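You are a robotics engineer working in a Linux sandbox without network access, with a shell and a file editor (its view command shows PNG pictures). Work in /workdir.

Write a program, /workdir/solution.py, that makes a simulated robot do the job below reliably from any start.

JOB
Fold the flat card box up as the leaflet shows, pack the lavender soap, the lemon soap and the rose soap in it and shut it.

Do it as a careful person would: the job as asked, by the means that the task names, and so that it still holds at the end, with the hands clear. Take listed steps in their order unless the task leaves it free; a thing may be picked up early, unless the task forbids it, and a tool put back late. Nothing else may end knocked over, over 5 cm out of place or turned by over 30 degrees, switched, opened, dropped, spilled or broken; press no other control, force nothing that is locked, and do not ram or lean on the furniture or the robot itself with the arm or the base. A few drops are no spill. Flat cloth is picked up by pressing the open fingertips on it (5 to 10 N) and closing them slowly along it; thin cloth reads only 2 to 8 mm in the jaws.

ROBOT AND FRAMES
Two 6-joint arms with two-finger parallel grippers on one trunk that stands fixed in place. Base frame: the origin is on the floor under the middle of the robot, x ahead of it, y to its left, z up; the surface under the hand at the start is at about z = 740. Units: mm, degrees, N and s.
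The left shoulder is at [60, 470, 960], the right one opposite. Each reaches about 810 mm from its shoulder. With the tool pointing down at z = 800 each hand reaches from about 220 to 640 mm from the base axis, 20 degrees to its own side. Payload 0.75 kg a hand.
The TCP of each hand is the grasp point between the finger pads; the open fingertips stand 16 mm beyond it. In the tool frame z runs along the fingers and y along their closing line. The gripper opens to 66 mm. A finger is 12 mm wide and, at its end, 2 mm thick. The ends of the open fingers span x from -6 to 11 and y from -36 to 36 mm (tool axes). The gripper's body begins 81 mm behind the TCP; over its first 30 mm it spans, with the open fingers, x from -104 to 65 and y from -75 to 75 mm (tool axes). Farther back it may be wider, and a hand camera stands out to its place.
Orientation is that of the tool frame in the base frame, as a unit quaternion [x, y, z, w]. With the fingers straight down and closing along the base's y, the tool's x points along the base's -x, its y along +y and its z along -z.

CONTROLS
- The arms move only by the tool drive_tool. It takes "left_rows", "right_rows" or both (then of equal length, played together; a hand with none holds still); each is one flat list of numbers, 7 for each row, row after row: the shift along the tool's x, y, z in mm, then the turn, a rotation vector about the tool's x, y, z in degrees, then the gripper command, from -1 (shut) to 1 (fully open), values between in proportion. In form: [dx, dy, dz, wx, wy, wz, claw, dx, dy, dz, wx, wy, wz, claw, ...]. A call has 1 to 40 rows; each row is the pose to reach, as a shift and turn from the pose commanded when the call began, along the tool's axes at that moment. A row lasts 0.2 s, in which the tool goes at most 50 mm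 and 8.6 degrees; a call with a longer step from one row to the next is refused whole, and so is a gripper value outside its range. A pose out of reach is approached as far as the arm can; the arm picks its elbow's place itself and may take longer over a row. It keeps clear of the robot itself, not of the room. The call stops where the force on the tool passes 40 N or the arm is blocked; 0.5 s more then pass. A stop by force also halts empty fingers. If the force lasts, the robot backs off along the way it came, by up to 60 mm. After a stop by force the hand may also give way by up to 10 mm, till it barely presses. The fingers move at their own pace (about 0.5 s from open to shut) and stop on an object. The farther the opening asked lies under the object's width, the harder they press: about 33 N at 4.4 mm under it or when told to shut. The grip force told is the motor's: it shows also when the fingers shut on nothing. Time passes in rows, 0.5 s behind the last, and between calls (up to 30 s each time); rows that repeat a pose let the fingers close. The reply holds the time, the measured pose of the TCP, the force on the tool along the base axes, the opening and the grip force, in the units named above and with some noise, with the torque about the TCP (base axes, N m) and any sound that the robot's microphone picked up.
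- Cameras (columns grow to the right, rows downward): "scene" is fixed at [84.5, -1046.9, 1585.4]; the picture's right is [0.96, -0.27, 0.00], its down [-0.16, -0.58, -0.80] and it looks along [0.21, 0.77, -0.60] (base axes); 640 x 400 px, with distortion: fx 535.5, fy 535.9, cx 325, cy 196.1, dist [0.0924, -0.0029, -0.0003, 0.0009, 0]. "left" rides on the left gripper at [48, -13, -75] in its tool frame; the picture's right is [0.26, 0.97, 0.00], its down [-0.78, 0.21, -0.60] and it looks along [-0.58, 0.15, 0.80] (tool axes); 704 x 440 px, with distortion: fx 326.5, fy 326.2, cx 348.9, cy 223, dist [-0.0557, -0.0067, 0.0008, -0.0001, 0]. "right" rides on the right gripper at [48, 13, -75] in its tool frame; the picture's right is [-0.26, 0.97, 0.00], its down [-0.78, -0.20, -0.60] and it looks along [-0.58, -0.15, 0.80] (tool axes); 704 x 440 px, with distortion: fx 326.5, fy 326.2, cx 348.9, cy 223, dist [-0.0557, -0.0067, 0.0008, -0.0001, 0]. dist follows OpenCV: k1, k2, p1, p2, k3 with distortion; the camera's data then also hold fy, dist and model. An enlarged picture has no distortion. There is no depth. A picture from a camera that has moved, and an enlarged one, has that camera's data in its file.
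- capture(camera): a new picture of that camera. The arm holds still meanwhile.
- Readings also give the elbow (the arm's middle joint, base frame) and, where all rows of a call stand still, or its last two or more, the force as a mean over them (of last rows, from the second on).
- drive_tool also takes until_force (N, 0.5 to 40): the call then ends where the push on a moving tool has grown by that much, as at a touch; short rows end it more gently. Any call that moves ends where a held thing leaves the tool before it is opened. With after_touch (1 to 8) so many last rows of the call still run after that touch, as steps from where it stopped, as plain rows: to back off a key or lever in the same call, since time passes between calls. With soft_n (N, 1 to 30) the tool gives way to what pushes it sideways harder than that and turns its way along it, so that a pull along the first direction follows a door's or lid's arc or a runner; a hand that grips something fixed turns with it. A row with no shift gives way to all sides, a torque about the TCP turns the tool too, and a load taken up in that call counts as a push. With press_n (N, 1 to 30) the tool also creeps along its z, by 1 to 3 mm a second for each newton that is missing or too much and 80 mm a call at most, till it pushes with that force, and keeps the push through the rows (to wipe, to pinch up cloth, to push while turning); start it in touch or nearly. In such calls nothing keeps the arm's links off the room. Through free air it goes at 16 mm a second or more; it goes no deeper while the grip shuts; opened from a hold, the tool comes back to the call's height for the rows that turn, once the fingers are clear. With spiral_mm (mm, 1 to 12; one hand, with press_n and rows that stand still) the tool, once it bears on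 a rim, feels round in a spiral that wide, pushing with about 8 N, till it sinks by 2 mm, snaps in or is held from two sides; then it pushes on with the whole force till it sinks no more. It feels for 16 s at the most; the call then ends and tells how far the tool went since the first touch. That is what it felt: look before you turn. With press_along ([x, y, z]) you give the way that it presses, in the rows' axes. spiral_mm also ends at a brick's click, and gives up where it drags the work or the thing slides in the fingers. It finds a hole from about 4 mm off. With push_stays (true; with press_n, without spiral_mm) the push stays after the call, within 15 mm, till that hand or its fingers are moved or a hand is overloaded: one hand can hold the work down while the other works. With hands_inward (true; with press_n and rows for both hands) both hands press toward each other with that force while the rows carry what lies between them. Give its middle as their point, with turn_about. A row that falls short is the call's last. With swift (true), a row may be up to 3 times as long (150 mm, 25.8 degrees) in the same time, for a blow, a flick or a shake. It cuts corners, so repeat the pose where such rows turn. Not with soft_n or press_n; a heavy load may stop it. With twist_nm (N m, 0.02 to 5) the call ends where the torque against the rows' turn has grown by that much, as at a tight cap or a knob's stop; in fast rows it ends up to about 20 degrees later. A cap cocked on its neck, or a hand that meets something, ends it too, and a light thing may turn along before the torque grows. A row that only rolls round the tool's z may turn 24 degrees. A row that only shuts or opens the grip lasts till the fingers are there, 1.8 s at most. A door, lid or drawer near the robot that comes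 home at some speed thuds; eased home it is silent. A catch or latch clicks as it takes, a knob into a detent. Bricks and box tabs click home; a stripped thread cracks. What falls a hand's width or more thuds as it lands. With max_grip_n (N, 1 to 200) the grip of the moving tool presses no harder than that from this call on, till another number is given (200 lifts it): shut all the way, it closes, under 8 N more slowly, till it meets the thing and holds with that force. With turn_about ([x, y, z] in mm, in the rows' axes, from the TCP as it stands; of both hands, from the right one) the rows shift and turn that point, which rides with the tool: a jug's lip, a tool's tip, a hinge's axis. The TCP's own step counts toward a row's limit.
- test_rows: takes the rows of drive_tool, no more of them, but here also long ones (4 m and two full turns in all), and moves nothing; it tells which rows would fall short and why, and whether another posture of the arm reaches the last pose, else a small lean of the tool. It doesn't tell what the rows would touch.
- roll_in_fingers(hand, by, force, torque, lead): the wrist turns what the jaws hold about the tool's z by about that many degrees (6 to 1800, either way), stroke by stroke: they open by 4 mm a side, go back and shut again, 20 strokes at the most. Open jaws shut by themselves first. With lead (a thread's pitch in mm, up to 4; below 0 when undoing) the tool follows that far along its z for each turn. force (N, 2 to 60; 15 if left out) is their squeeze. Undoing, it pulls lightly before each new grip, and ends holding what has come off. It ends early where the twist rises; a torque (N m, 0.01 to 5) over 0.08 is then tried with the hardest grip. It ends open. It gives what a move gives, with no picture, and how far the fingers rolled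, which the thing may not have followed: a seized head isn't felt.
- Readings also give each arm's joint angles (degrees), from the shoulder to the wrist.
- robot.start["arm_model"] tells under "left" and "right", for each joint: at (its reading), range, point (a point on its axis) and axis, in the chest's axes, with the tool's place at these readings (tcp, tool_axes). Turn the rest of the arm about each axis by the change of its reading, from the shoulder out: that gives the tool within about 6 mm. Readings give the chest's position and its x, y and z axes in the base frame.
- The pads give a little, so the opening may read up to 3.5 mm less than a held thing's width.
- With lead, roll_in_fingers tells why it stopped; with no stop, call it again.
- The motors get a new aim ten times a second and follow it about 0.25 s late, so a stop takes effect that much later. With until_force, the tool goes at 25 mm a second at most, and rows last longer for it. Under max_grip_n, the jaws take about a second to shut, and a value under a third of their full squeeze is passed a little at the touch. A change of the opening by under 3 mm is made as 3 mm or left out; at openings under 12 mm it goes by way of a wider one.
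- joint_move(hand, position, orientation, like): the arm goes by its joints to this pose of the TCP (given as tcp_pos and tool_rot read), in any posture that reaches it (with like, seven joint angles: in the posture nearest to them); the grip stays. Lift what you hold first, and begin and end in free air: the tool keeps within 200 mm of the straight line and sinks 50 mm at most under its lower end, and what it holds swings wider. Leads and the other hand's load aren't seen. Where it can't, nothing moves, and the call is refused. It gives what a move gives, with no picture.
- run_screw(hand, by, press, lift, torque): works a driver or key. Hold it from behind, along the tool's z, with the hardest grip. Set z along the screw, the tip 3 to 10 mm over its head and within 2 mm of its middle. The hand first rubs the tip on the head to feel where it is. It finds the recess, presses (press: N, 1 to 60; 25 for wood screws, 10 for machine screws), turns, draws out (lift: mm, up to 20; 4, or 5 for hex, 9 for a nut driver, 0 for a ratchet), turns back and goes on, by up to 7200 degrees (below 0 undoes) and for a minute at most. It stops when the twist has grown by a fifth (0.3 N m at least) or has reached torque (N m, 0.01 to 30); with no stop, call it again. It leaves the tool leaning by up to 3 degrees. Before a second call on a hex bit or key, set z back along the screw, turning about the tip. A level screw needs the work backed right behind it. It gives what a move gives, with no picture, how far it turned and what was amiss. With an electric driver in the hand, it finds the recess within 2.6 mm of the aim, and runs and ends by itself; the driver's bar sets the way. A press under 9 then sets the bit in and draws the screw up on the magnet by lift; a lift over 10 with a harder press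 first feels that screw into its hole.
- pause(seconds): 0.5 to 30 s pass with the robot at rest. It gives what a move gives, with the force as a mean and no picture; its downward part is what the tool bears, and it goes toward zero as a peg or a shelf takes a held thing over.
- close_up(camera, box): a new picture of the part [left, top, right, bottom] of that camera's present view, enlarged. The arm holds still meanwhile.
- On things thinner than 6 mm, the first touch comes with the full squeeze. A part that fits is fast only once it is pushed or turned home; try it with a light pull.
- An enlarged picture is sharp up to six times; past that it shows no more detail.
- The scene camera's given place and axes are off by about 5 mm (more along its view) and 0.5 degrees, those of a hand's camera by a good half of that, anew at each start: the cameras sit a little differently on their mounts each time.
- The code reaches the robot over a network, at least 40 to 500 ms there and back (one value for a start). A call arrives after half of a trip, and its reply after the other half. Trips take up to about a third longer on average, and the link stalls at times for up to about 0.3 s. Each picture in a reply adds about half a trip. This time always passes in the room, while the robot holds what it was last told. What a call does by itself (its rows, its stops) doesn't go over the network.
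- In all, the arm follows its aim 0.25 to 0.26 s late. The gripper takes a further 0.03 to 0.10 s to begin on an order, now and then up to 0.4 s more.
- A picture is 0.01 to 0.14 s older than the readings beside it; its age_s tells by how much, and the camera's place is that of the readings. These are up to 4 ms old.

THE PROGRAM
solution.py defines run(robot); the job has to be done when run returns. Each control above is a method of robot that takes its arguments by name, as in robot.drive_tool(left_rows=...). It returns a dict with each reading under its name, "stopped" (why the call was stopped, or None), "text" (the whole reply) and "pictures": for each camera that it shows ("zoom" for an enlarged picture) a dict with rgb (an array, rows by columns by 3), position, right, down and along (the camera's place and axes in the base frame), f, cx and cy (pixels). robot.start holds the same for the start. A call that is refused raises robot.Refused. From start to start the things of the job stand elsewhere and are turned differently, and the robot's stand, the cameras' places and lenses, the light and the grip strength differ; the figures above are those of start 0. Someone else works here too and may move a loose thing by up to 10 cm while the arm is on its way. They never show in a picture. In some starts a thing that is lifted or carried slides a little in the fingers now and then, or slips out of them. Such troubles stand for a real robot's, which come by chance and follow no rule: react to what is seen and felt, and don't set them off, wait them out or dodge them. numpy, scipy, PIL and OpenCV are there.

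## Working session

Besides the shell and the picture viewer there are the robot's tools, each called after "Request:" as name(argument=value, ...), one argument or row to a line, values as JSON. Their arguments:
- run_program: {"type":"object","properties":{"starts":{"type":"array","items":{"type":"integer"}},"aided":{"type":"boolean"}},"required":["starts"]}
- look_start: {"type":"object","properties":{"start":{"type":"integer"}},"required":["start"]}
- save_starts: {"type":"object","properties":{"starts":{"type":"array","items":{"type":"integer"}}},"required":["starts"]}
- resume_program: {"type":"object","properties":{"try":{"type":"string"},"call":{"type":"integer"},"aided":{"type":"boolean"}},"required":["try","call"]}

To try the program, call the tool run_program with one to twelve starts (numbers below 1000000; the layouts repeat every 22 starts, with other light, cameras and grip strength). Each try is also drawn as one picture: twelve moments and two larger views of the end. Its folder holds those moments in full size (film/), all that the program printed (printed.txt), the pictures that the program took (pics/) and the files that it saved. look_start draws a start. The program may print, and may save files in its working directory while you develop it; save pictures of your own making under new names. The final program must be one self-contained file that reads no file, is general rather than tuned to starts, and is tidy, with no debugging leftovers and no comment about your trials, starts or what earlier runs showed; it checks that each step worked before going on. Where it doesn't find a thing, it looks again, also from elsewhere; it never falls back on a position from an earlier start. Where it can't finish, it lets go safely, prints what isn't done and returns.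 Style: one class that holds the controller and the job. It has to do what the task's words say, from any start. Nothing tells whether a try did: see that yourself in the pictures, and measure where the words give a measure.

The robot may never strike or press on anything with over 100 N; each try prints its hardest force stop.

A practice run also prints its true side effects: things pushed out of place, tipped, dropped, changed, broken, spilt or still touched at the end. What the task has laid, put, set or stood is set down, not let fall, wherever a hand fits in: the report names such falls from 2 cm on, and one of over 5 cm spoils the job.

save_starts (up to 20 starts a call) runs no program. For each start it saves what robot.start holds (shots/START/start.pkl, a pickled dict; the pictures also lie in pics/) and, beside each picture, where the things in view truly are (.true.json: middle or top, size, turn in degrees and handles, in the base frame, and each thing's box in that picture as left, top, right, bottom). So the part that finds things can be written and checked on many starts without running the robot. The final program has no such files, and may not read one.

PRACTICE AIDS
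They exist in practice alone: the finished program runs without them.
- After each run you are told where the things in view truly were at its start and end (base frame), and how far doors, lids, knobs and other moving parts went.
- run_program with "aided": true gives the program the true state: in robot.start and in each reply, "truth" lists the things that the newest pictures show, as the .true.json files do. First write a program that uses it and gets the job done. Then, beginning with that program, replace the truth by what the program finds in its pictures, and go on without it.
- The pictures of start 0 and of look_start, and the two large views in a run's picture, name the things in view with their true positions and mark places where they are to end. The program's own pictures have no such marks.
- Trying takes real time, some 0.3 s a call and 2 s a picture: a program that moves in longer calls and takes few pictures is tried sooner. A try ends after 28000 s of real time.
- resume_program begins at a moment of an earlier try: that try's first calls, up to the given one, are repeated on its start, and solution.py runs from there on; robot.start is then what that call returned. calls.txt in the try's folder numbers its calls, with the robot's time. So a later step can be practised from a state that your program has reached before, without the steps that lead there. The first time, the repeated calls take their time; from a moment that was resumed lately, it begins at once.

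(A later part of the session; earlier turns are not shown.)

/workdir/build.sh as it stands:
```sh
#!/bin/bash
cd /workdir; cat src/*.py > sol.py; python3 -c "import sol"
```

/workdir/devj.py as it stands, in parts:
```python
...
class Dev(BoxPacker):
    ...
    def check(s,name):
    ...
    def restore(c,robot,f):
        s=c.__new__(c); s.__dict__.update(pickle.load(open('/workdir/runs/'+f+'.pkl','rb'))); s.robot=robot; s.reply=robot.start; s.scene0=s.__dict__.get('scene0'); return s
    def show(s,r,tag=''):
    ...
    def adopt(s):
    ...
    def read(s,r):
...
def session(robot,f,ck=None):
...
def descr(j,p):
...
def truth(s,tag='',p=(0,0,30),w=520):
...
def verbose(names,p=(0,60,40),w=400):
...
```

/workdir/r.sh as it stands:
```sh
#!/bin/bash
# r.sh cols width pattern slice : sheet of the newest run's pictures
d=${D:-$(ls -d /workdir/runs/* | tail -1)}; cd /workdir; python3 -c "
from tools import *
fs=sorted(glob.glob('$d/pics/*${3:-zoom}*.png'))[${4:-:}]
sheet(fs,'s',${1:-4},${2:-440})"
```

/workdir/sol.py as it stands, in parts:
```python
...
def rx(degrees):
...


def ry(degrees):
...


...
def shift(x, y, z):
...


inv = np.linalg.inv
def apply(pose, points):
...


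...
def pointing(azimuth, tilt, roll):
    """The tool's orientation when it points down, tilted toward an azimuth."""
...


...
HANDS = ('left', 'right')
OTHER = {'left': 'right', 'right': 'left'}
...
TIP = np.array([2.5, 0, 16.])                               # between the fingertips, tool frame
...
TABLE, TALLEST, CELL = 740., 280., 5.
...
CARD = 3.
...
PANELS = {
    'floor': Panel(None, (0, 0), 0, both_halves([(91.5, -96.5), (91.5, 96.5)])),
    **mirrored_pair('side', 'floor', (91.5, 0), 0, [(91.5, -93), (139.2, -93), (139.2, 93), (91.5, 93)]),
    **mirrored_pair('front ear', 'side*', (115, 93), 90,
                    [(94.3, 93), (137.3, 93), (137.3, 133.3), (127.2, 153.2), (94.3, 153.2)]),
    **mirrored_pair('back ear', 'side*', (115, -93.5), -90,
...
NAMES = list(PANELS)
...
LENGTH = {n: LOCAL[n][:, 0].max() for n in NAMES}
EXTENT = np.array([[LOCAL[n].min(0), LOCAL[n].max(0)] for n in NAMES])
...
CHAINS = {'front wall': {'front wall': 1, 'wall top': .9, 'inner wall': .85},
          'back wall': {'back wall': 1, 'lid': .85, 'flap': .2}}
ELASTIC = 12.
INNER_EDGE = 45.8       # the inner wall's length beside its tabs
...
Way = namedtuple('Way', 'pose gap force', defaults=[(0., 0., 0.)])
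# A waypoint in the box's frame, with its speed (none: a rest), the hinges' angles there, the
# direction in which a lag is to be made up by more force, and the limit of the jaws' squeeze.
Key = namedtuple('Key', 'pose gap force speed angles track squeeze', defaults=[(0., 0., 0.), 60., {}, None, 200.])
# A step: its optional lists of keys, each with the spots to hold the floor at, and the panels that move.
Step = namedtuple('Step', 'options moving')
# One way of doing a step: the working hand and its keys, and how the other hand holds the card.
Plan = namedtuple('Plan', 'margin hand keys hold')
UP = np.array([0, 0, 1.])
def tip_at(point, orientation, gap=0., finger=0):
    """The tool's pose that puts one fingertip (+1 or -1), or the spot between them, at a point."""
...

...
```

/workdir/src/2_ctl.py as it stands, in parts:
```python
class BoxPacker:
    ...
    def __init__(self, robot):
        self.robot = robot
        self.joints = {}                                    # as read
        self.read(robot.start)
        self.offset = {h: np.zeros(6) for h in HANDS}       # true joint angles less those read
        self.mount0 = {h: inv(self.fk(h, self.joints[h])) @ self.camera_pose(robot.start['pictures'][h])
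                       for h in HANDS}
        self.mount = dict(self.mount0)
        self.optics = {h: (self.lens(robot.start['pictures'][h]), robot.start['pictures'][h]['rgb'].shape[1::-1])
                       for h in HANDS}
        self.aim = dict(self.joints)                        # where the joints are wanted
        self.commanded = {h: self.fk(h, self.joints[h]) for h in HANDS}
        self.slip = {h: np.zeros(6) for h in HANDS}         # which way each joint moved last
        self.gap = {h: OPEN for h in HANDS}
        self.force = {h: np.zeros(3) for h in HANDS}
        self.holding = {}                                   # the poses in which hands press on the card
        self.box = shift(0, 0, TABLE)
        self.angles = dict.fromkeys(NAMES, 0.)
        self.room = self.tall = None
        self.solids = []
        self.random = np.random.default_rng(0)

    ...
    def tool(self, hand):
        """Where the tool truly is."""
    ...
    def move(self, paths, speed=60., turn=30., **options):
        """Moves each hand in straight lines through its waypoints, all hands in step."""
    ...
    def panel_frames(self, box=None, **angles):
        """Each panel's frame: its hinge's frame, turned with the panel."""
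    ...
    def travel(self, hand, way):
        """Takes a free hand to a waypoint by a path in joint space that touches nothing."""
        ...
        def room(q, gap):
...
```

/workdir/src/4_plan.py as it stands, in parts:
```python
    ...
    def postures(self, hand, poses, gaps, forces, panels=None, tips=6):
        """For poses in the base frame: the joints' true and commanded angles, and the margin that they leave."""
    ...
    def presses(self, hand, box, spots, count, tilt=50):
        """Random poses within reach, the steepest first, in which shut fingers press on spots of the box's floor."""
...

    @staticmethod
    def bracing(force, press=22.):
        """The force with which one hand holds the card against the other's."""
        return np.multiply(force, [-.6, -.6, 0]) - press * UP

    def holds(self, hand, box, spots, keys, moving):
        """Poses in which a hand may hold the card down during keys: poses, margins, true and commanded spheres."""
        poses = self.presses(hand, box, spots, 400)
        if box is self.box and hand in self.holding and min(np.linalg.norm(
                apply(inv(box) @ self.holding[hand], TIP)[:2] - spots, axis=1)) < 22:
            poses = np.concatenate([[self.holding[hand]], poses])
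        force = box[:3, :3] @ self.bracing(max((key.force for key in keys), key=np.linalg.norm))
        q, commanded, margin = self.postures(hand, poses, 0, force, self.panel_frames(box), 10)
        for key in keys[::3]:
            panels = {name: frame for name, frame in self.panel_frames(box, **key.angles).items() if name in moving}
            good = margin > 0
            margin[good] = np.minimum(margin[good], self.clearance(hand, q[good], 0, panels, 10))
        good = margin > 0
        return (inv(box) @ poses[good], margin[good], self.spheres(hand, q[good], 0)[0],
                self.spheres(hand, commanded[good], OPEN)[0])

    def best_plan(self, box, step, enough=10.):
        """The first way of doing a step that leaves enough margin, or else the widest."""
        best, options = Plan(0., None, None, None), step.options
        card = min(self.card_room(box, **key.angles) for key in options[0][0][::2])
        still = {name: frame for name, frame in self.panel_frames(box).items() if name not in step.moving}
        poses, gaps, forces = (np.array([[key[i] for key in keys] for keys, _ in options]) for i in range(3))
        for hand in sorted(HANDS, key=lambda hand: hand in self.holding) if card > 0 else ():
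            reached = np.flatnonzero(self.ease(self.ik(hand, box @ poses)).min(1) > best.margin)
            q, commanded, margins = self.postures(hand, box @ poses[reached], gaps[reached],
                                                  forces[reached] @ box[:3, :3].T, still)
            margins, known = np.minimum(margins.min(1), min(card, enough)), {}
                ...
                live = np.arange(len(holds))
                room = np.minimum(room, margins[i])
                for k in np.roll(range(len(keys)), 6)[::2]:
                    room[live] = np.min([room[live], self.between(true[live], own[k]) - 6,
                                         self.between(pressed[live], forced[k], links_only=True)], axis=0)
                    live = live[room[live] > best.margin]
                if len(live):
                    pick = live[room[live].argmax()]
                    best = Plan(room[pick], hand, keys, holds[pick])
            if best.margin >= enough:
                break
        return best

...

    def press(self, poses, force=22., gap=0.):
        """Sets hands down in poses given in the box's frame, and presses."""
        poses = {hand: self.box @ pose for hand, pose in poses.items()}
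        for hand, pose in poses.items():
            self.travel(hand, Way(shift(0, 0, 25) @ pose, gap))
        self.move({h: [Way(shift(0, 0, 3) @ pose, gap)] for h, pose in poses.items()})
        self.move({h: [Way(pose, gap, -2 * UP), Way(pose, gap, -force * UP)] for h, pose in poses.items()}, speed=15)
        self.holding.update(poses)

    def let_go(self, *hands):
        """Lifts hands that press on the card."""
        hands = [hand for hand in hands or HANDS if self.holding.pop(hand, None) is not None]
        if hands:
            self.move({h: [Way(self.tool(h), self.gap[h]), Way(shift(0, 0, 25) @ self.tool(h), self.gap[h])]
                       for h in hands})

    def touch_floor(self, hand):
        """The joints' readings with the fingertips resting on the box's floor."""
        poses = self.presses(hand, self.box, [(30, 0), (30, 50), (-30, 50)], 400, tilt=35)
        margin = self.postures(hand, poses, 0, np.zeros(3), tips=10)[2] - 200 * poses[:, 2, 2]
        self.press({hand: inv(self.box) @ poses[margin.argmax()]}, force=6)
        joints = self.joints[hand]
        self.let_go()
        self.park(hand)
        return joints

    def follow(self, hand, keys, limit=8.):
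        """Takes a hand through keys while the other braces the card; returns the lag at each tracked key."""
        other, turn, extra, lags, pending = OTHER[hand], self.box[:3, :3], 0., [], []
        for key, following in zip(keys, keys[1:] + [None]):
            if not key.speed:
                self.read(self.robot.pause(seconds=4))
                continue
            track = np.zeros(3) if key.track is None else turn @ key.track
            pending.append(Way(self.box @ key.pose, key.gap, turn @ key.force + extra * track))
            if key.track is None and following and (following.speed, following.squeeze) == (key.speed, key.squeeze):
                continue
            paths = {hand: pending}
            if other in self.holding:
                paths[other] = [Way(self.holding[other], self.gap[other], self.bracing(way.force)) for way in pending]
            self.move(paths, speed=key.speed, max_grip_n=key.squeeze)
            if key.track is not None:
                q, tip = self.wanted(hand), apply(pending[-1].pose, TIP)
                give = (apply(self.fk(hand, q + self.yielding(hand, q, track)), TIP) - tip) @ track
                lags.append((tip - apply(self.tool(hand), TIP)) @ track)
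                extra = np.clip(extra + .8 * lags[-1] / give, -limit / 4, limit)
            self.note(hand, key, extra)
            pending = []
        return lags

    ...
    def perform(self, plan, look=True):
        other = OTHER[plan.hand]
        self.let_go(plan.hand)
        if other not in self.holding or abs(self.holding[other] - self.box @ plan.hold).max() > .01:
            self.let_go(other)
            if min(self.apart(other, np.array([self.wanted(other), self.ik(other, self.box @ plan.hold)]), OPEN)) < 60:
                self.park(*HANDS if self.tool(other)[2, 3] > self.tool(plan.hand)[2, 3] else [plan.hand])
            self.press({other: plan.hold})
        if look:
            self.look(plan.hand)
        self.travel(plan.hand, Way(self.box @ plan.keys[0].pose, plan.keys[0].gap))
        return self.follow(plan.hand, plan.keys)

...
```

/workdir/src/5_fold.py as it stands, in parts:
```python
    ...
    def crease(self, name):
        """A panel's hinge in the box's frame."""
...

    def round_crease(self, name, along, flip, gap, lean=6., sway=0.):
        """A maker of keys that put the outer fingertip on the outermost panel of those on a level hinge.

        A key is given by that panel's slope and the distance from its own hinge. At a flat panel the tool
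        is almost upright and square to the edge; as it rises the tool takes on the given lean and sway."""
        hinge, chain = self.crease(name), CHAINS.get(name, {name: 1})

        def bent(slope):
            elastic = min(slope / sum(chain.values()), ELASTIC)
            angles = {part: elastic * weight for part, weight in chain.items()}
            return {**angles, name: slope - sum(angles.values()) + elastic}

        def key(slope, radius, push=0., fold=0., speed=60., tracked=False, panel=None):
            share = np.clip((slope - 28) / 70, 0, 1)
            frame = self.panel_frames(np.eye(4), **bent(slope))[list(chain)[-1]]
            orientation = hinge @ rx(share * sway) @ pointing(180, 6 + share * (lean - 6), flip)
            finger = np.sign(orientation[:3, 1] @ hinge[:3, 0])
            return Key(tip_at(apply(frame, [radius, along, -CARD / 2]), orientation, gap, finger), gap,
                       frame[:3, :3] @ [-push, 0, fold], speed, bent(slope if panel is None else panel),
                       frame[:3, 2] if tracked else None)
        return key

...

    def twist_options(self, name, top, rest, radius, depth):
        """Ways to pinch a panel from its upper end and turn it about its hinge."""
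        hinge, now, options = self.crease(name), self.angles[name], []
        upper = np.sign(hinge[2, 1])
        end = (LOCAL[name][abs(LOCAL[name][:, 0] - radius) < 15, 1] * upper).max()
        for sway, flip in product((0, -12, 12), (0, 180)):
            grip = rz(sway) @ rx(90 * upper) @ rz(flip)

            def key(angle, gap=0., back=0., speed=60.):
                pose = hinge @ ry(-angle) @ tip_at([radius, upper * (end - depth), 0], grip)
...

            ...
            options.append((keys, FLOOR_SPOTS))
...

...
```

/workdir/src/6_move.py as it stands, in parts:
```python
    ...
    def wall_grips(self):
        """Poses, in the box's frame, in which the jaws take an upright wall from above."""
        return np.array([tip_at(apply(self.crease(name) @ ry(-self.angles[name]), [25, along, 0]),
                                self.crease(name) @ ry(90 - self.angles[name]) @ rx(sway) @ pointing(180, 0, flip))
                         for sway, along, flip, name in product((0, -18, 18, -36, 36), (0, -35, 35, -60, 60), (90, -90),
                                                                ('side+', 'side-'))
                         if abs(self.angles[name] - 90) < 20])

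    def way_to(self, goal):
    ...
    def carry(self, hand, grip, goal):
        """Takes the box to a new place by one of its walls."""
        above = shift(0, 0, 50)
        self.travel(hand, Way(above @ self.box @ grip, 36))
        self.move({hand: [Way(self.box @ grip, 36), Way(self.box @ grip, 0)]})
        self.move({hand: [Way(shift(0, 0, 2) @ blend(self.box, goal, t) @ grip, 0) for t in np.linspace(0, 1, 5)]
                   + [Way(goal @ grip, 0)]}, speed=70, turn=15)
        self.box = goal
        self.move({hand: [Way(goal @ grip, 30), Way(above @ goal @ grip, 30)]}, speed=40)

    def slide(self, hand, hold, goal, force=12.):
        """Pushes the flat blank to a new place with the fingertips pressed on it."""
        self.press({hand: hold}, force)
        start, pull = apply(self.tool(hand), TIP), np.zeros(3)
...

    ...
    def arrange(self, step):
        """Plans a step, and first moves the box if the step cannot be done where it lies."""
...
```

Request:
resume_program(
  try="050_start1",
  call=258,
  aided=true,
)

```text
start 1: the program ran to its end; ended at 787 s after 46 calls; force stops 0; side effects: soap box is still touched; picture: runs/052_start1/film.png
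truly, at the start (base frame, mm): flat card box middle [339.0, -127.0, 741.0], turned 135.0 degrees; lavender soap middle [496.0, 158.0, 761.0], turned -131.0 degrees; flat card box inside top [338.0, -129.0, 743.0], turned 135.0 degrees; lemon soap middle [553.0, 102.0, 761.0], turned -136.0 degrees; rose soap middle [610.0, 46.0, 761.0], turned -130.0 degrees; flat card box left side middle [421.0, -209.0, 741.0], turned to 0.0 degrees (shut 90.0, open 0.0); flat card box left back ear middle [336.0, -294.0, 741.0], turned to 0.0 degrees (shut 90.0, open 0.0); flat card box left front ear middle [507.0, -123.0, 741.0], turned to -0.0 degrees (shut 90.0, open 0.0); flat card box back wall middle [254.0, -213.0, 741.0], turned to -0.0 degrees (shut 90.0, open 0.0); flat card box right front ear middle [344.0, 41.0, 741.0], turned to -0.0 degrees (shut 90.0, open 0.0); flat card box front wall middle [425.0, -42.0, 741.0], turned to -0.0 degrees (shut 90.0, open 0.0); card box leaflet middle [556.0, -477.0, 873.0], turned -126.0 degrees; flat card box left lid wing middle [245.0, -372.0, 741.0], turned to 0.0 degrees (shut 90.0, open 0.0); flat card box wall top middle [444.0, -23.0, 741.0], turned to -0.0 degrees (shut 90.0, open 0.0); flat card box inner wall middle [463.0, -4.0, 741.0], turned to 0.0 degrees (shut 90.0, open 0.0); flat card box right side middle [257.0, -46.0, 741.0], turned to 0.0 degrees (shut 90.0, open 0.0)
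truly, at the end (base frame, mm): flat card box middle [389.0, -126.0, 741.0], turned 159.0 degrees; lavender soap middle [496.0, 158.0, 761.0], turned -131.0 degrees; flat card box inside top [389.0, -127.0, 743.0], turned 159.0 degrees; lemon soap middle [553.0, 102.0, 761.0], turned -136.0 degrees; rose soap middle [610.0, 46.0, 761.0], turned -130.0 degrees; flat card box inner wall middle [421.0, -42.0, 767.0], turned to 98.8 degrees (shut 90.0, open 0.0); flat card box lid flap middle [266.0, -450.0, 742.0], turned to 2.1 degrees (shut 90.0, open 0.0); flat card box front wall middle [424.0, -35.0, 766.0], turned to 89.5 degrees (shut 90.0, open 0.0); flat card box wall top middle [423.0, -38.0, 790.0], turned to 80.2 degrees (shut 90.0, open 0.0); flat card box left side middle [475.0, -158.0, 766.0], turned to 90.0 degrees (shut 90.0, open 0.0); flat card box right side middle [304.0, -93.0, 766.0], turned to 90.4 degrees (shut 90.0, open 0.0); flat card box lid middle [305.0, -346.0, 742.0], turned to -0.1 degrees (shut 90.0, open 0.0); flat card box left lid wing middle [403.0, -387.0, 742.0], turned to 0.3 degrees (shut 90.0, open 0.0); flat card box left back ear middle [416.0, -236.0, 765.0], turned to 88.5 degrees (shut 90.0, open 0.0); flat card box right back ear middle [295.0, -192.0, 765.0], turned to 85.9 degrees (shut 90.0, open 0.0); flat card box back wall middle [347.0, -239.0, 742.0], turned to 0.1 degrees (shut 90.0, open 0.0)
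truly, parts that move: flat card box left side turns from 90 (shut) to 0 (open) degrees: 0 at the start, 0 to 90.1 on the way, 90 at the end; flat card box left back ear turns from 90 (shut) to 0 (open) degrees: 0 at the start, 0 to 88.6 on the way, 88.5 at the end; flat card box left front ear turns from 90 (shut) to 0 (open) degrees: -0 at the start, -0 to 89.6 on the way, 89.6 at the end; flat card box back wall turns from 90 (shut) to 0 (open) degrees: -0 at the start, -0 to 0.2 on the way, 0.1 at the end; flat card box right front ear turns from 90 (shut) to 0 (open) degrees: -0 at the start, -0 to 89.6 on the way, 89.6 at the end; flat card box front wall turns from 90 (shut) to 0 (open) degrees: -0 at the start, -0 to 89.5 on the way, 89.5 at the end; flat card box left lid wing turns from 90 (shut) to 0 (open) degrees: 0 at the start, 0 to 0.3 on the way, 0.3 at the end; flat card box wall top turns from 90 (shut) to 0 (open) degrees: -0 at the start, -0 to 80.2 on the way, 80.2 at the end
plan 3.8 right hold [18. 54.  3.] tilt 22 q [ 32.2  -3.2 103.1   3.7  75.4  52.1] [ 60.2  65.   41.8 -13.   54.5 -33.5]
21.99999999999999 90
checkpoint pre call 268 t 705.5
(6, 0) [1.1 4.7 2.9] [None, -0.0, 0.1] [-1.5, -1.8, -5.4]
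(10, 0) [-0.5  9.   2.4] [None, -0.0, -0.6] [-1.5, -1.1, -5.6]
(4, 0) [0.6 3.3 2.5] [None, -0.1, 0.8] [-1.3, -0.2, -6.7]
(6, 1) [ 0.5  8.1 -0.9] [None, 0.0, -0.0] [-6.0, -3.9, 0.4]
(10, 1) [ 0.2 13.6 -1.3] [None, -0.3, 1.3] [-5.3, -3.3, 0.3]
(4, 1) [ 1.3  6.3 -1.2] [None, -0.1, 2.1] [-6.1, -3.5, 0.7]
end t 787.1 real 248
```

```bash
cd /workdir; export OMP_NUM_THREADS=1 OPENBLAS_NUM_THREADS=1
python3 - <<'E'
def sub(f,*pairs):
    s=open(f).read()
    for a,b in zip(pairs[::2],pairs[1::2]):
        assert s.count(a)==1,(f,a,s.count(a)); s=s.replace(a,b)
    open(f,'w').write(s)
open('ed.py','w').write('''def sub(f,*pairs):
    s=open(f).read()
    for a,b in zip(pairs[::2],pairs[1::2]):
        assert s.count(a)==1,(f,a,s.count(a)); s=s.replace(a,b)
    open(f,'w').write(s)
''')
sub('src/1_geo.py',
"""# direction in which a lag is to be made up by more force, and the limit of the jaws' squeeze.
Key = namedtuple('Key', 'pose gap force speed angles track squeeze', defaults=[(0., 0., 0.), 60., {}, None, 200.])
# A step: its optional lists of keys, each with the spots to hold the floor at, and the panels that move.""",
"""# direction in which a lag is to be made up by more force, the limit of the jaws' squeeze, and the
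# angle by which the other hand tips the box forward meanwhile.
Key = namedtuple('Key', 'pose gap force speed angles track squeeze tip',
                 defaults=[(0., 0., 0.), 60., {}, None, 200., 0.])
# A step: its optional lists of keys, each with the spots to hold the floor at (none: the box is held
# by a wall), and the panels that move.""",
"'margin hand keys hold'","'margin hand keys hold pinch'")
sub('src/4_plan.py',
'''    @staticmethod
    def bracing(force, press=22.):
        """The force with which one hand holds the card against the other's."""
        return np.multiply(force, [-.6, -.6, 0]) - press * UP
''','''    @staticmethod
    def bracing(force, pinch):
        """The force with which one hand holds the card against the other's."""
        return np.multiply(force, [-.6, -.6, 0]) - (8 if pinch else 22) * UP
''',
'''        poses = self.presses(hand, box, spots, 400)
        if box is self.box and hand in self.holding and min(np.linalg.norm(
                apply(inv(box) @ self.holding[hand], TIP)[:2] - spots, axis=1)) < 22:
            poses = np.concatenate([[self.holding[hand]], poses])
        force = box[:3, :3] @ self.bracing(max((key.force for key in keys), key=np.linalg.norm))
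        q, commanded, margin = self.postures(hand, poses, 0, force, self.panel_frames(box), 10)
''','''        poses = self.presses(hand, box, spots, 400) if spots else box @ self.wall_grips()
        if box is self.box and hand in self.holding and self.pinching[hand] != bool(spots) and (not spots or min(
                np.linalg.norm(apply(inv(box) @ self.holding[hand], TIP)[:2] - spots, axis=1)) < 22):
            poses = np.concatenate([[self.holding[hand]], poses])
        force = box[:3, :3] @ self.bracing(max((key.force for key in keys), key=np.linalg.norm), not spots)
        q, commanded, margin = self.postures(hand, poses, 0 if spots else 36, force, self.panel_frames(box),
                                             10 if spots else 14)
''',
"Plan(0., None, None, None), step.options","Plan(0., None, None, None, False), step.options",
"Plan(room[pick], hand, keys, holds[pick])","Plan(room[pick], hand, keys, holds[pick], not spots)",
'''    def press(self, poses, force=22., gap=0.):
        """Sets hands down in poses given in the box's frame, and presses."""
        poses = {hand: self.box @ pose for hand, pose in poses.items()}
        for hand, pose in poses.items():
            self.travel(hand, Way(shift(0, 0, 25) @ pose, gap))
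        self.move({h: [Way(shift(0, 0, 3) @ pose, gap)] for h, pose in poses.items()})
        self.move({h: [Way(pose, gap, -2 * UP), Way(pose, gap, -force * UP)] for h, pose in poses.items()}, speed=15)
        self.holding.update(poses)

    def let_go(self, *hands):
        """Lifts hands that press on the card."""
        hands = [hand for hand in hands or HANDS if self.holding.pop(hand, None) is not None]
        if hands:
            self.move({h: [Way(self.tool(h), self.gap[h]), Way(shift(0, 0, 25) @ self.tool(h), self.gap[h])]
                       for h in hands})
''','''    def press(self, hand, pose, force=22.):
        """Sets shut fingers down in a pose given in the box's frame, and presses."""
        pose = self.box @ pose
        self.travel(hand, Way(shift(0, 0, 25) @ pose, 0))
        self.move({hand: [Way(shift(0, 0, 3) @ pose, 0)]})
        self.move({hand: [Way(pose, 0, -2 * UP), Way(pose, 0, -force * UP)]}, speed=15)
        self.holding[hand], self.pinching[hand] = pose, False

    def pinch(self, hand, pose):
        """Takes an upright wall from above, in a pose given in the box's frame."""
        pose = self.box @ pose
        self.travel(hand, Way(shift(0, 0, 50) @ pose, 36))
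        self.move({hand: [Way(pose, 36), Way(pose, 0), Way(pose, 0)]}, max_grip_n=200)
        self.holding[hand], self.pinching[hand] = pose, True

    def let_go(self, *hands):
        """Takes hands that hold the card off it."""
        for hand in hands or HANDS:
            if self.holding.pop(hand, None) is not None:
                pose, (gap, rise) = self.tool(hand), (30, 50) if self.pinching[hand] else (0, 25)
                self.move({hand: [Way(pose, 0), Way(pose, gap), Way(shift(0, 0, rise) @ pose, gap)]})
''',
"self.press({hand: inv(self.box) @ poses[margin.argmax()]}, force=6)","self.press(hand, inv(self.box) @ poses[margin.argmax()], force=6)",
'''        other, turn, extra, lags, pending = OTHER[hand], self.box[:3, :3], 0., [], []
''','''        other, turn, extra, lags, pending, braces = OTHER[hand], self.box[:3, :3], 0., [], [], []
''',
'''            if key.track is None and following and (following.speed, following.squeeze) == (key.speed, key.squeeze):
                continue
            paths = {hand: pending}
            if other in self.holding:
                paths[other] = [Way(self.holding[other], self.gap[other], self.bracing(way.force)) for way in pending]
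            self.move(paths, speed=key.speed, max_grip_n=key.squeeze)
''','''            if other in self.holding:
                pivot = self.box @ shift(0, np.sign(key.tip) * PANELS['front wall'].hinge[1], 0)
                braces.append(Way(pivot @ rx(-key.tip) @ inv(pivot) @ self.holding[other], 0,
                                  self.bracing(pending[-1].force, self.pinching[other]) * (not key.tip)))
            if key.track is None and following and (following.speed, following.squeeze) == (key.speed, key.squeeze):
                continue
            self.move({hand: pending, other: braces} if braces else {hand: pending}, key.speed, max_grip_n=key.squeeze)
''',
"            pending = []\n","            pending, braces = [], []\n",
"            self.press({other: plan.hold})","            (self.pinch if plan.pinch else self.press)(other, plan.hold)")
sub('src/1_geo.py',"        self.box = shift(0, 0, TABLE)\n","        self.pinching = dict.fromkeys(HANDS, False)         # whether they do so by a wall\n        self.box = shift(0, 0, TABLE)\n","# the poses in which hands press on the card","# the poses in which hands hold the card") if 'self.box = shift(0, 0, TABLE)' in open('src/1_geo.py').read() else sub('src/2_ctl.py',"        self.box = shift(0, 0, TABLE)\n","        self.pinching = dict.fromkeys(HANDS, False)         # whether they do so by a wall\n        self.box = shift(0, 0, TABLE)\n","# the poses in which hands press on the card","# the poses in which hands hold the card")
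sub('src/6_move.py',
'''        return np.array([tip_at(apply(self.crease(name) @ ry(-self.angles[name]), [25, along, 0]),
                                self.crease(name) @ ry(90 - self.angles[name]) @ rx(sway) @ pointing(180, 0, flip))
                         for sway, along, flip, name in product((0, -18, 18, -36, 36), (0, -35, 35, -60, 60), (90, -90),
                                                                ('side+', 'side-'))
                         if abs(self.angles[name] - 90) < 20])
''','''        spots = {name: (25, 0) for name in ('side+', 'side-') if abs(self.angles[name] - 90) < 20}
        if self.angles['inner wall'] > 80:
            spots = {'front wall': (18, 3.5), **spots}
        return np.array([tip_at(apply(self.crease(name) @ ry(-self.angles[name]), [height, along, inward]),
                                self.crease(name) @ ry(90 - self.angles[name]) @ rx(sway) @ pointing(180, 0, flip))
                         for (name, (height, inward)), sway, along, flip in product(
                             spots.items(), (0, -18, 18, -36, 36), (0, -35, 35, -60, 60), (90, -90))])
''',
'''        above = shift(0, 0, 50)
        self.travel(hand, Way(above @ self.box @ grip, 36))
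        self.move({hand: [Way(self.box @ grip, 36), Way(self.box @ grip, 0)]})
''','''        self.pinch(hand, grip)
''',
'''        self.move({hand: [Way(goal @ grip, 30), Way(above @ goal @ grip, 30)]}, speed=40)
''','''        self.let_go()
''',
"self.press({hand: hold}, force)","self.press(hand, hold, force)")
s=open('src/5_fold.py').read()
a=s.index("    def round_crease"); b=s.index("    def twist_options")
s=s[:a]+'''    def round_crease(self, name, along, flip, gap, entry, lean, sway):
        """A maker of keys that put the outer fingertip on the outermost panel of those on a level hinge.

        A key is given by that panel's slope and the distance from its own hinge. At a flat panel the tool
        is square to the edge and leans by entry; as it rises the tool takes on the given lean and sway."""
        hinge, chain = self.crease(name), CHAINS.get(name, {name: 1})

        def bent(slope):
            elastic = min(slope / sum(chain.values()), ELASTIC)
            angles = {part: elastic * weight for part, weight in chain.items()}
            return {**angles, name: slope - sum(angles.values()) + elastic}

        def key(slope, radius, push=0., fold=0., speed=60., tracked=False, panel=None, tip=0.):
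            share = np.clip((slope - 28) / 70, 0, 1)
            frame = self.panel_frames(np.eye(4), **bent(slope))[list(chain)[-1]]
            orientation = hinge @ rx(share * sway) @ pointing(180, entry + share * (lean - entry), flip)
            finger = np.sign(orientation[:3, 1] @ hinge[:3, 0])
            return Key(tip_at(apply(frame, [radius, along, -CARD / 2]), orientation, gap, finger), gap,
                       frame[:3, :3] @ [-push, 0, fold], speed, bent(slope if panel is None else panel),
                       frame[:3, 2] if tracked else None, tip=tip)
        return key

    def wall_options(self, name, top, rest, push, fold, tip=0.):
        """Ways to raise a wall by the far edge of its outermost panel, up to a slope.

        The fingertip has to get under a flat panel's edge. Either the other hand tips the box by a wall
        for that, or the panel is first lifted by friction till its crease sets a little."""
        chain, options = CHAINS.get(name, [name]), []
        now, length = sum(self.angles[part] for part in chain), sum(LENGTH[part] for part in chain)
        pace, slack, depth = 14 + length / 7, 950 / length, 6 + length / 27
        edge = INNER_EDGE if name == 'front wall' else LENGTH[list(chain)[-1]]
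        reach = EXTENT[NAMES.index(list(chain)[-1]), 1, 1] - 13
        for (lean, sway), along, flip, gap in product(((6, 0), (6, 20), (6, -20), (28, 0), (24, 20), (24, -20)),
                                                      (0, -reach, reach, -22, 22), (90, -90), (40., 62.)[bool(tip):]):
            key = self.round_crease(name, along, flip, gap, 18 if tip else 6, lean, sway)
            against = [key(0, edge + 6, 0, -3, 30), key(0, edge, push / 4, -4, 20), key(0, edge, push, -5, 20),
                       key(0, edge, push, -1, 20), key(6, edge, push, fold * .4, pace)]
            if tip and now < 45:
                above = key(now + 4 * slack, edge + 20, panel=now)
                keys = [above, above._replace(tip=tip), key(0, edge + 12, tip=tip),
                        key(0, edge, push / 2, speed=25., tip=tip), key(slack, edge, push, fold / 2, pace, tip=tip / 2)]
            else:
                keys = [key(now + slack / 2, edge + 40, panel=now), key(max(now - slack, 4), edge + 12, panel=now)]
                if now < 5:
                    keys += [*against, *(key(26 * k, edge, push, fold * more, pace) for k, more in
                                         ((.5, .7), (.75, .9), (1, 1), (.65, .3), (.3, -.2))),
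                             key(8, edge + 10, speed=30.)]
                keys += against if now < 45 else [key(now - slack, edge - 4, panel=now)]
            if now < 45:
                keys += [key(14, edge - depth / 8, push, fold * .7, pace, True),
                         key(34, edge - depth / 4, push * .9, fold, pace, True),
                         key(54, edge - depth / 2, push * .65, fold, pace, True)]
            keys += [key(slope, edge - depth, 0, fold, 2 * pace, True) for slope in (*np.linspace(max(now, 76), top, 4), top)]
            keys += [key(top, edge - depth, 0, fold, 0), *(key(slope, edge - depth) for slope in np.linspace(top, rest, 4)[1:]),
                     key(rest - slack, edge - depth, panel=rest), key(rest - slack, edge + 40, panel=rest)]
            line = apply(self.crease(name), [(x, along * .8, 0) for x in range(-150, -40, 20)])[:, :2]
            options.append((keys, None if tip else [tuple(spot) for spot in line.round()]))
        return options

'''+s[b:]
open('src/5_fold.py','w').write(s)
sub('devj.py',"s.robot=robot; s.reply=robot.start;","s.robot=robot; s.reply=robot.start; s.__dict__.setdefault('pinching',dict.fromkeys(HANDS,False));")
E
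./build.sh
cat > solution.py <<'E'
import sys; sys.path.insert(0,'/workdir')
from feas import *
def do(j,o,mv,look=True):
    p=j.arrange(Step(o,mv)); descr(j,p); 
    if DBG: p=p._replace(keys=[k._replace(speed=k.speed and k.speed+i*.01) for i,k in enumerate(p.keys)])
    j.perform(p,look=look); print(); return p
DBG=1
def job(j):
    verbose(['back wall','lid','flap'],(0,-150,100),600)
    do(j,j.wall_options('back wall',103,52,6,1.3,8),LID,False); j.truth('',(0,-100,100),600); j.adopt(); j.check('lid')
def run(robot): session(robot,job,'052_start1/pre')
E
time python3 dry.py | head
```

```text
plan 3.7 right hold [-35.   93.2  19.5] tilt 0 q [35.   1.7 97.2  4.7 74.3 55.3] [  56.4   63.8   37.9    0.4   78.  -145. ]
    [0, 0, 0] err [-0. -0.  0.] ex 0.0 F 0 gap 62.0 [0.2, -0.2, None]
    [0, 0, 0] err [ 0. -0.  0.] ex 0.0 F 0 gap 62.0 [0.2, -0.2, None]
    [0, 0, 0] err [ 0.  0. -0.] ex 0.0 F 0 gap 62.0 [0.2, -0.2, None]
    [0, 0, 0] err [ 0. -0.  0.] ex 0.0 F 0 gap 62.0 [0.2, -0.2, None]
    [2, 1, 0] err [ 0. -0.  0.] ex 0.0 F 0 gap 62.0 [0.2, -0.2, None]
    [7, 6, 1] err [ 0. -0.  0.] ex -0.0 F 0 gap 62.0 [0.2, -0.2, None]
    [21, 10, 2] err [ 0. -0.  0.] ex -0.0 F 0 gap 62.0 [0.2, -0.2, None]
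    [41, 10, 2] err [ 0. -0.  0.] ex -0.0 F 0 gap 62.0 [0.2, -0.2, None]
    [63, 10, 2] err [-0. -0. -0.] ex -0.0 F 0 gap 62.0 [0.2, -0.2, None]
real	0m1.428s
user	0m1.154s
sys	0m0.079s
```

Request:
resume_program(
  try="052_start1",
  call=268,
  aided=true,
)

```text
start 1: the program ran to its end; ended at 775 s after 42 calls; force stops 0; side effects: soap box front is still touched; soap box inner is still touched; picture: runs/053_start1/film.png
truly, at the start (base frame, mm): flat card box middle [339.0, -127.0, 741.0], turned 135.0 degrees; lavender soap middle [496.0, 158.0, 761.0], turned -131.0 degrees; flat card box inside top [338.0, -129.0, 743.0], turned 135.0 degrees; lemon soap middle [553.0, 102.0, 761.0], turned -136.0 degrees; rose soap middle [610.0, 46.0, 761.0], turned -130.0 degrees; flat card box left side middle [421.0, -209.0, 741.0], turned to 0.0 degrees (shut 90.0, open 0.0); flat card box left back ear middle [336.0, -294.0, 741.0], turned to 0.0 degrees (shut 90.0, open 0.0); flat card box left front ear middle [507.0, -123.0, 741.0], turned to -0.0 degrees (shut 90.0, open 0.0); flat card box back wall middle [254.0, -213.0, 741.0], turned to -0.0 degrees (shut 90.0, open 0.0); flat card box right front ear middle [344.0, 41.0, 741.0], turned to -0.0 degrees (shut 90.0, open 0.0); flat card box front wall middle [425.0, -42.0, 741.0], turned to -0.0 degrees (shut 90.0, open 0.0); card box leaflet middle [556.0, -477.0, 873.0], turned -126.0 degrees; flat card box left lid wing middle [245.0, -372.0, 741.0], turned to 0.0 degrees (shut 90.0, open 0.0); flat card box wall top middle [444.0, -23.0, 741.0], turned to -0.0 degrees (shut 90.0, open 0.0); flat card box inner wall middle [463.0, -4.0, 741.0], turned to 0.0 degrees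 (shut 90.0, open 0.0); flat card box right side middle [257.0, -46.0, 741.0], turned to 0.0 degrees (shut 90.0, open 0.0)
truly, at the end (base frame, mm): flat card box middle [381.0, -129.0, 741.0], turned 158.0 degrees; lavender soap middle [496.0, 158.0, 761.0], turned -131.0 degrees; flat card box inside top [380.0, -130.0, 743.0], turned 158.0 degrees; lemon soap middle [553.0, 102.0, 761.0], turned -136.0 degrees; rose soap middle [610.0, 46.0, 761.0], turned -130.0 degrees; flat card box inner wall middle [415.0, -45.0, 767.0], turned to 99.6 degrees (shut 90.0, open 0.0); flat card box front wall middle [417.0, -39.0, 766.0], turned to 90.0 degrees (shut 90.0, open 0.0); flat card box wall top middle [416.0, -43.0, 790.0], turned to 81.0 degrees (shut 90.0, open 0.0); flat card box left front ear middle [474.0, -66.0, 766.0], turned to 89.6 degrees (shut 90.0, open 0.0); flat card box right side middle [296.0, -94.0, 766.0], turned to 90.3 degrees (shut 90.0, open 0.0); flat card box left side middle [465.0, -163.0, 766.0], turned to 90.0 degrees (shut 90.0, open 0.0); flat card box right back ear middle [285.0, -192.0, 765.0], turned to 85.8 degrees (shut 90.0, open 0.0); flat card box left back ear middle [405.0, -240.0, 765.0], turned to 88.4 degrees (shut 90.0, open 0.0); soap board middle [553.0, 102.0, 745.0], turned -134.0 degrees; flat card box back wall middle [335.0, -240.0, 742.0], turned to -0.0 degrees (shut 90.0, open 0.0); flat card box lid middle [291.0, -347.0, 741.0], turned to -0.0 degrees (shut 90.0, open 0.0)
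truly, parts that move: flat card box left side turns from 90 (shut) to 0 (open) degrees: 0 at the start, 0 to 90.1 on the way, 90 at the end; flat card box left back ear turns from 90 (shut) to 0 (open) degrees: 0 at the start, 0 to 88.6 on the way, 88.4 at the end; flat card box left front ear turns from 90 (shut) to 0 (open) degrees: -0 at the start, -0 to 89.6 on the way, 89.6 at the end; flat card box back wall turns from 90 (shut) to 0 (open) degrees: -0 at the start, -0.1 to 0.2 on the way, -0 at the end; flat card box right front ear turns from 90 (shut) to 0 (open) degrees: -0 at the start, -0 to -0 on the way, -0 at the end; flat card box front wall turns from 90 (shut) to 0 (open) degrees: -0 at the start, -0 to 90 on the way, 90 at the end; flat card box left lid wing turns from 90 (shut) to 0 (open) degrees: 0 at the start, 0 to 0.3 on the way, 0.3 at the end; flat card box wall top turns from 90 (shut) to 0 (open) degrees: -0 at the start, -0 to 81.2 on the way, 81 at the end
plan 3.7 right hold [-35.   93.2  19.5] tilt 0 q [35.   1.7 97.2  4.7 74.3 55.3] [  56.4   63.8   37.9    0.4   78.  -145. ]
    [0, 0, 0] err [4.4 0.9 4.1] ex 0.0 F 4 gap 62.2 [None, 0.0, 0.0]
    [0, 0, 0] err [4.7 1.1 4.3] ex 0.0 F 3 gap 62.2 [None, -2.7, 0.0]
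    [0, 0, 0] err [ 1.2 -0.4  0.6] ex 0.0 F 3 gap 62.2 [None, -4.4, 0.0]
    [0, 0, 0] err [2.7 2.3 1.1] ex 0.0 F 6 gap 62.2 [None, -4.5, 0.0]
    [2, 1, 0] err [3.6 6.3 4.2] ex 0.0 F 6 gap 62.2 [None, -3.4, 0.0]
    [7, 6, 1] err [1.2 5.6 3.9] ex -2.0 F 6 gap 62.2 [None, 0.0, 0.0]
    [21, 10, 2] err [-1.8  3.2  1.6] ex -2.0 F 6 gap 62.2 [None, 0.0, 0.0]
    [41, 10, 2] err [-2.5 -0.8 -4.8] ex -0.2 F 7 gap 62.2 [-0.1, 0.0, None]
    [63, 10, 2] err [-1.3  0.8 -2.1] ex -0.3 F 8 gap 62.2 [-0.1, 0.0, None]
    [72, 10, 2] err [-1.2  0.8 -1.8] ex -0.7 F 9 gap 62.2 [-0.1, 0.0, None]
    [81, 10, 2] err [-1.6 -0.  -1.4] ex -0.8 F 10 gap 62.2 [-0.1, 0.0, None]
    [90, 10, 2] err [-2.6 -0.6 -2.4] ex -0.7 F 11 gap 62.2 [-0.1, 0.0, None]
    [90, 10, 2] err [-1.9  0.2 -1.5] ex -1.0 F 12 gap 62.2 [-0.1, 0.0, None]
    [73, 10, 2] err [-1.1 -0.3  0.8] ex -1.0 F 10 gap 62.2 [0.0, -0.0, None]
    [56, 10, 2] err [-0.9  0.9  0.9] ex -1.0 F 8 gap 62.2 [0.0, -0.0, None]
    [39, 10, 2] err [-0.4  0.1  2.3] ex -1.0 F 7 gap 62.2 [0.0, -0.0, None]
    [39, 10, 2] err [-0.6 -0.4  2. ] ex -1.0 F 8 gap 62.2 [None, -0.0, None]
    [39, 10, 2] err [-1.  -0.9  0.6] ex -1.0 F 4 gap 62.2 [-0.0, -0.0, None]

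  truth  [381.0, -129.0, 741.0] 158.0 0 {'iw': 100, 'fw': 90, 'wt': 81, 'lfe': 90, 'rs': 90, 'ls': 90, 'rbe': 86, 'lbe': 88}
   model [ 386.2 -123.1  742.5  -21.3] {'s+': 90, 's-': 90, 'fe+': 90, 'fe-': 90, 'be+': 89, 'be-': 86, 'fwl': 90, 'wtp': 80, 'iwl': 99} t 772.9
checkpoint lid call 310 t 772.9
end t 772.9 real 165
```

```bash
cd /workdir; ./r.sh 3 520 zoom 0:6
```

```text
(no output)
```

View /workdir/v/s.png

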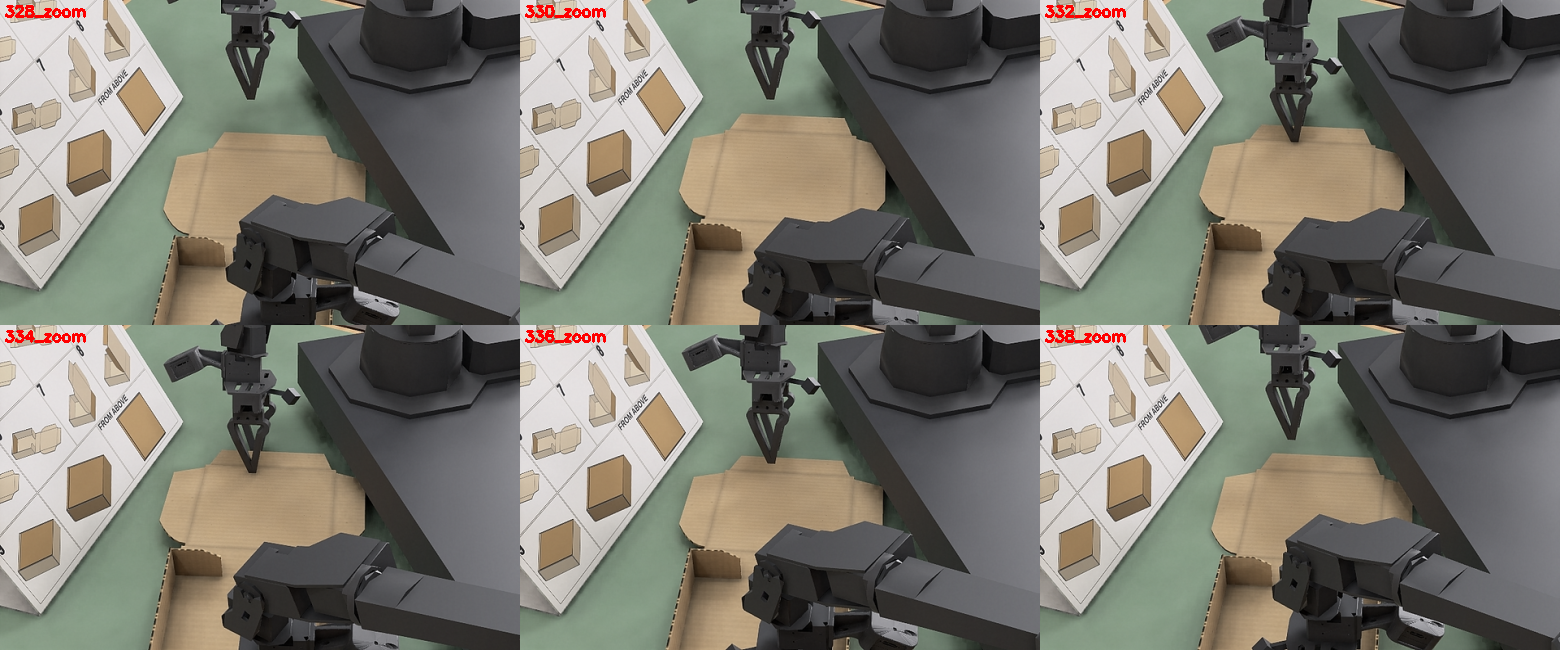

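```bash
cd /workdir; export OMP_NUM_THREADS=1 OPENBLAS_NUM_THREADS=1
python3 - <<'E'
from ed import sub
sub('src/4_plan.py',
'''    def bracing(force, pinch):''','''    def bracing(force, pinch, tip=0.):''',
'''        return np.multiply(force, [-.6, -.6, 0]) - (8 if pinch else 22) * UP
''','''        return np.multiply(force, [-1, -1, 0]) * (.9 if tip else .6) - (0 if tip else 12 if pinch else 22) * UP
''',
"self.bracing(pending[-1].force, self.pinching[other]) * (not key.tip)))","self.bracing(pending[-1].force, self.pinching[other], key.tip)))")
sub('src/5_fold.py',
"""key(0, edge + 12, tip=tip),
                        key(0, edge, push / 2, speed=25., tip=tip), key(slack, edge, push, fold / 2, pace, tip=tip / 2)]""",
"""key(0, edge + 14, tip=tip), key(0, edge, speed=25., tip=tip),
                        key(0, edge, push, speed=25., tip=tip), key(slack, edge, push, fold / 2, pace, tip=tip / 2)]""")
E
./build.sh; sed -i "s/103,52,6,1.3,8/103,52,8,1.3,8/" solution.py; python3 dry.py | head -2
```

```text
carry left [355. -40.] -9.295134148834999
plan 10.0 right hold [ 0.  93.2 19.5] tilt 0 q [46.8  8.7 88.2  4.7 76.4 55.3] [  53.5   45.9   73.8    0.4   60.  -136. ]
```

Request:
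resume_program(
  try="052_start1",
  call=268,
  aided=true,
)

```text
start 1: the program ran to its end; ended at 801 s after 51 calls; force stops 0; side effects: soap box front is still touched; soap box inner is still touched; picture: runs/054_start1/film.png
truly, at the start (base frame, mm): flat card box middle [339.0, -127.0, 741.0], turned 135.0 degrees; lavender soap middle [496.0, 158.0, 761.0], turned -131.0 degrees; flat card box inside top [338.0, -129.0, 743.0], turned 135.0 degrees; lemon soap middle [553.0, 102.0, 761.0], turned -136.0 degrees; rose soap middle [610.0, 46.0, 761.0], turned -130.0 degrees; flat card box left side middle [421.0, -209.0, 741.0], turned to 0.0 degrees (shut 90.0, open 0.0); flat card box left back ear middle [336.0, -294.0, 741.0], turned to 0.0 degrees (shut 90.0, open 0.0); flat card box left front ear middle [507.0, -123.0, 741.0], turned to -0.0 degrees (shut 90.0, open 0.0); flat card box back wall middle [254.0, -213.0, 741.0], turned to -0.0 degrees (shut 90.0, open 0.0); flat card box right front ear middle [344.0, 41.0, 741.0], turned to -0.0 degrees (shut 90.0, open 0.0); flat card box front wall middle [425.0, -42.0, 741.0], turned to -0.0 degrees (shut 90.0, open 0.0); card box leaflet middle [556.0, -477.0, 873.0], turned -126.0 degrees; flat card box left lid wing middle [245.0, -372.0, 741.0], turned to 0.0 degrees (shut 90.0, open 0.0); flat card box wall top middle [444.0, -23.0, 741.0], turned to -0.0 degrees (shut 90.0, open 0.0); flat card box inner wall middle [463.0, -4.0, 741.0], turned to 0.0 degrees (shut 90.0, open 0.0); flat card box right side middle [257.0, -46.0, 741.0], turned to 0.0 degrees (shut 90.0, open 0.0)
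truly, at the end (base frame, mm): flat card box middle [358.0, -44.0, 741.0], turned 170.0 degrees; lavender soap middle [496.0, 158.0, 761.0], turned -131.0 degrees; flat card box inside top [358.0, -46.0, 743.0], turned 170.0 degrees; lemon soap middle [553.0, 102.0, 761.0], turned -136.0 degrees; rose soap middle [610.0, 46.0, 761.0], turned -130.0 degrees; flat card box inner wall middle [373.0, 45.0, 767.0], turned to 98.9 degrees (shut 90.0, open 0.0); flat card box front wall middle [374.0, 51.0, 766.0], turned to 89.7 degrees (shut 90.0, open 0.0); flat card box wall top middle [373.0, 48.0, 790.0], turned to 81.6 degrees (shut 90.0, open 0.0); flat card box left front ear middle [435.0, 38.0, 766.0], turned to 89.6 degrees (shut 90.0, open 0.0); flat card box lid flap middle [311.0, -326.0, 906.0], turned to 1.5 degrees (shut 90.0, open 0.0); flat card box right side middle [268.0, -29.0, 766.0], turned to 90.4 degrees (shut 90.0, open 0.0); flat card box left side middle [448.0, -59.0, 766.0], turned to 90.0 degrees (shut 90.0, open 0.0); flat card box lid middle [324.0, -245.0, 831.0], turned to 6.0 degrees (shut 90.0, open 0.0); soap board middle [553.0, 102.0, 745.0], turned -134.0 degrees; flat card box left back ear middle [406.0, -147.0, 765.0], turned to 88.8 degrees (shut 90.0, open 0.0); flat card box right back ear middle [279.0, -127.0, 765.0], turned to 86.2 degrees (shut 90.0, open 0.0)
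truly, parts that move: flat card box left side turns from 90 (shut) to 0 (open) degrees: 0 at the start, 0 to 90 on the way, 90 at the end; flat card box left back ear turns from 90 (shut) to 0 (open) degrees: 0 at the start, 0 to 88.8 on the way, 88.8 at the end; flat card box left front ear turns from 90 (shut) to 0 (open) degrees: -0 at the start, -0 to 89.6 on the way, 89.6 at the end; flat card box back wall turns from 90 (shut) to 0 (open) degrees: -0 at the start, -0 to 85 on the way, 71.8 at the end; flat card box right front ear turns from 90 (shut) to 0 (open) degrees: -0 at the start, -0 to -0 on the way, -0 at the end; flat card box front wall turns from 90 (shut) to 0 (open) degrees: -0 at the start, -0 to 90.5 on the way, 89.7 at the end; flat card box left lid wing turns from 90 (shut) to 0 (open) degrees: 0 at the start, 0 to 0.3 on the way, 0.3 at the end; flat card box wall top turns from 90 (shut) to 0 (open) degrees: -0 at the start, -0 to 81.6 on the way, 81.6 at the end
carry left [355. -40.] -9.295134148834999
plan 10.0 right hold [ 0.  93.2 19.5] tilt 0 q [46.3  9.1 87.5  4.8 76.6 54.5] [  53.3   46.2   73.1    0.4   60.3 -135.9]
    [0, 0, 0] err [ 0.4 -1.2 -0.9] ex 0.0 F 4 gap 62.2 [None, 0.0, 0.0]
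    [0, 0, 0] err [-0.2 -1.3 -1.4] ex 0.0 F 3 gap 62.2 [None, -1.1, 0.0]
    [0, 0, 0] err [ 1.5 -0.8  0.3] ex 0.0 F 8 gap 62.2 [None, -4.2, 0.0]
    [0, 0, 0] err [  3.6 -14.    0.2] ex 0.0 F 33 gap 63.6 [None, -4.4, 0.0]
    [0, 0, 0] err [2.5 4.6 1.1] ex 0.0 F 9 gap 62.5 [None, -5.4, -0.0]
    [2, 1, 0] err [4.8 4.  4.4] ex 0.0 F 9 gap 62.9 [None, 0.1, -0.1]
    [7, 6, 1] err [1.7 5.8 4.1] ex -2.0 F 7 gap 62.2 [None, 8.6, 0.6]
    [21, 10, 2] err [-3.1  4.   0.1] ex -2.0 F 6 gap 62.2 [None, 13.6, 2.1]
    [41, 10, 2] err [-3.3 -1.  -5.9] ex 0.0 F 8 gap 62.2 [None, 17.7, 2.3]
    [63, 10, 2] err [-1.9  0.  -2.1] ex 0.3 F 11 gap 62.2 [None, 19.5, 2.3]
    [72, 10, 2] err [-0.8  0.5 -2.1] ex 0.1 F 10 gap 62.2 [None, 19.3, 2.2]
    [81, 10, 2] err [-0.9  0.5 -1.7] ex -0.2 F 12 gap 62.2 [74.0, 19.0, 2.2]
    [90, 10, 2] err [-1.3 -0.8 -1.8] ex -0.0 F 14 gap 62.2 [83.7, 18.2, 2.2]
    [90, 10, 2] err [-1.  -0.  -1.1] ex -0.1 F 13 gap 62.2 [84.3, 17.6, 2.2]
    [73, 10, 2] err [-0.7 -0.1 -0.1] ex -0.1 F 11 gap 62.2 [71.8, 12.4, 2.0]
    [56, 10, 2] err [-1.2  0.4  0.4] ex -0.1 F 8 gap 62.2 [None, 9.9, 1.8]
    [39, 10, 2] err [-1.1  0.3  0.7] ex -0.1 F 7 gap 62.2 [None, 7.4, 1.6]
    [39, 10, 2] err [-0.8 -0.4  0.9] ex -0.1 F 8 gap 62.2 [None, 6.8, 1.5]
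    [39, 10, 2] err [-1.8 -0.8  0.8] ex -0.1 F 5 gap 62.2 [None, 6.0, 1.5]

  truth  [358.0, -44.0, 741.0] 170.0 0 {'iw': 99, 'fw': 90, 'wt': 82, 'lf': 2, 'rs': 90, 'ls': 90, 'l': 6, 'lbe': 89, 'rbe': 86}
   model [358.3 -40.4 742.5  -9. ] {'s+': 90, 's-': 90, 'fe+': 90, 'fe-': 90, 'be+': 89, 'be-': 86, 'fwl': 90, 'wtp': 80, 'iwl': 99} t 799.0
checkpoint lid call 319 t 799.0
end t 799.0 real 253
```

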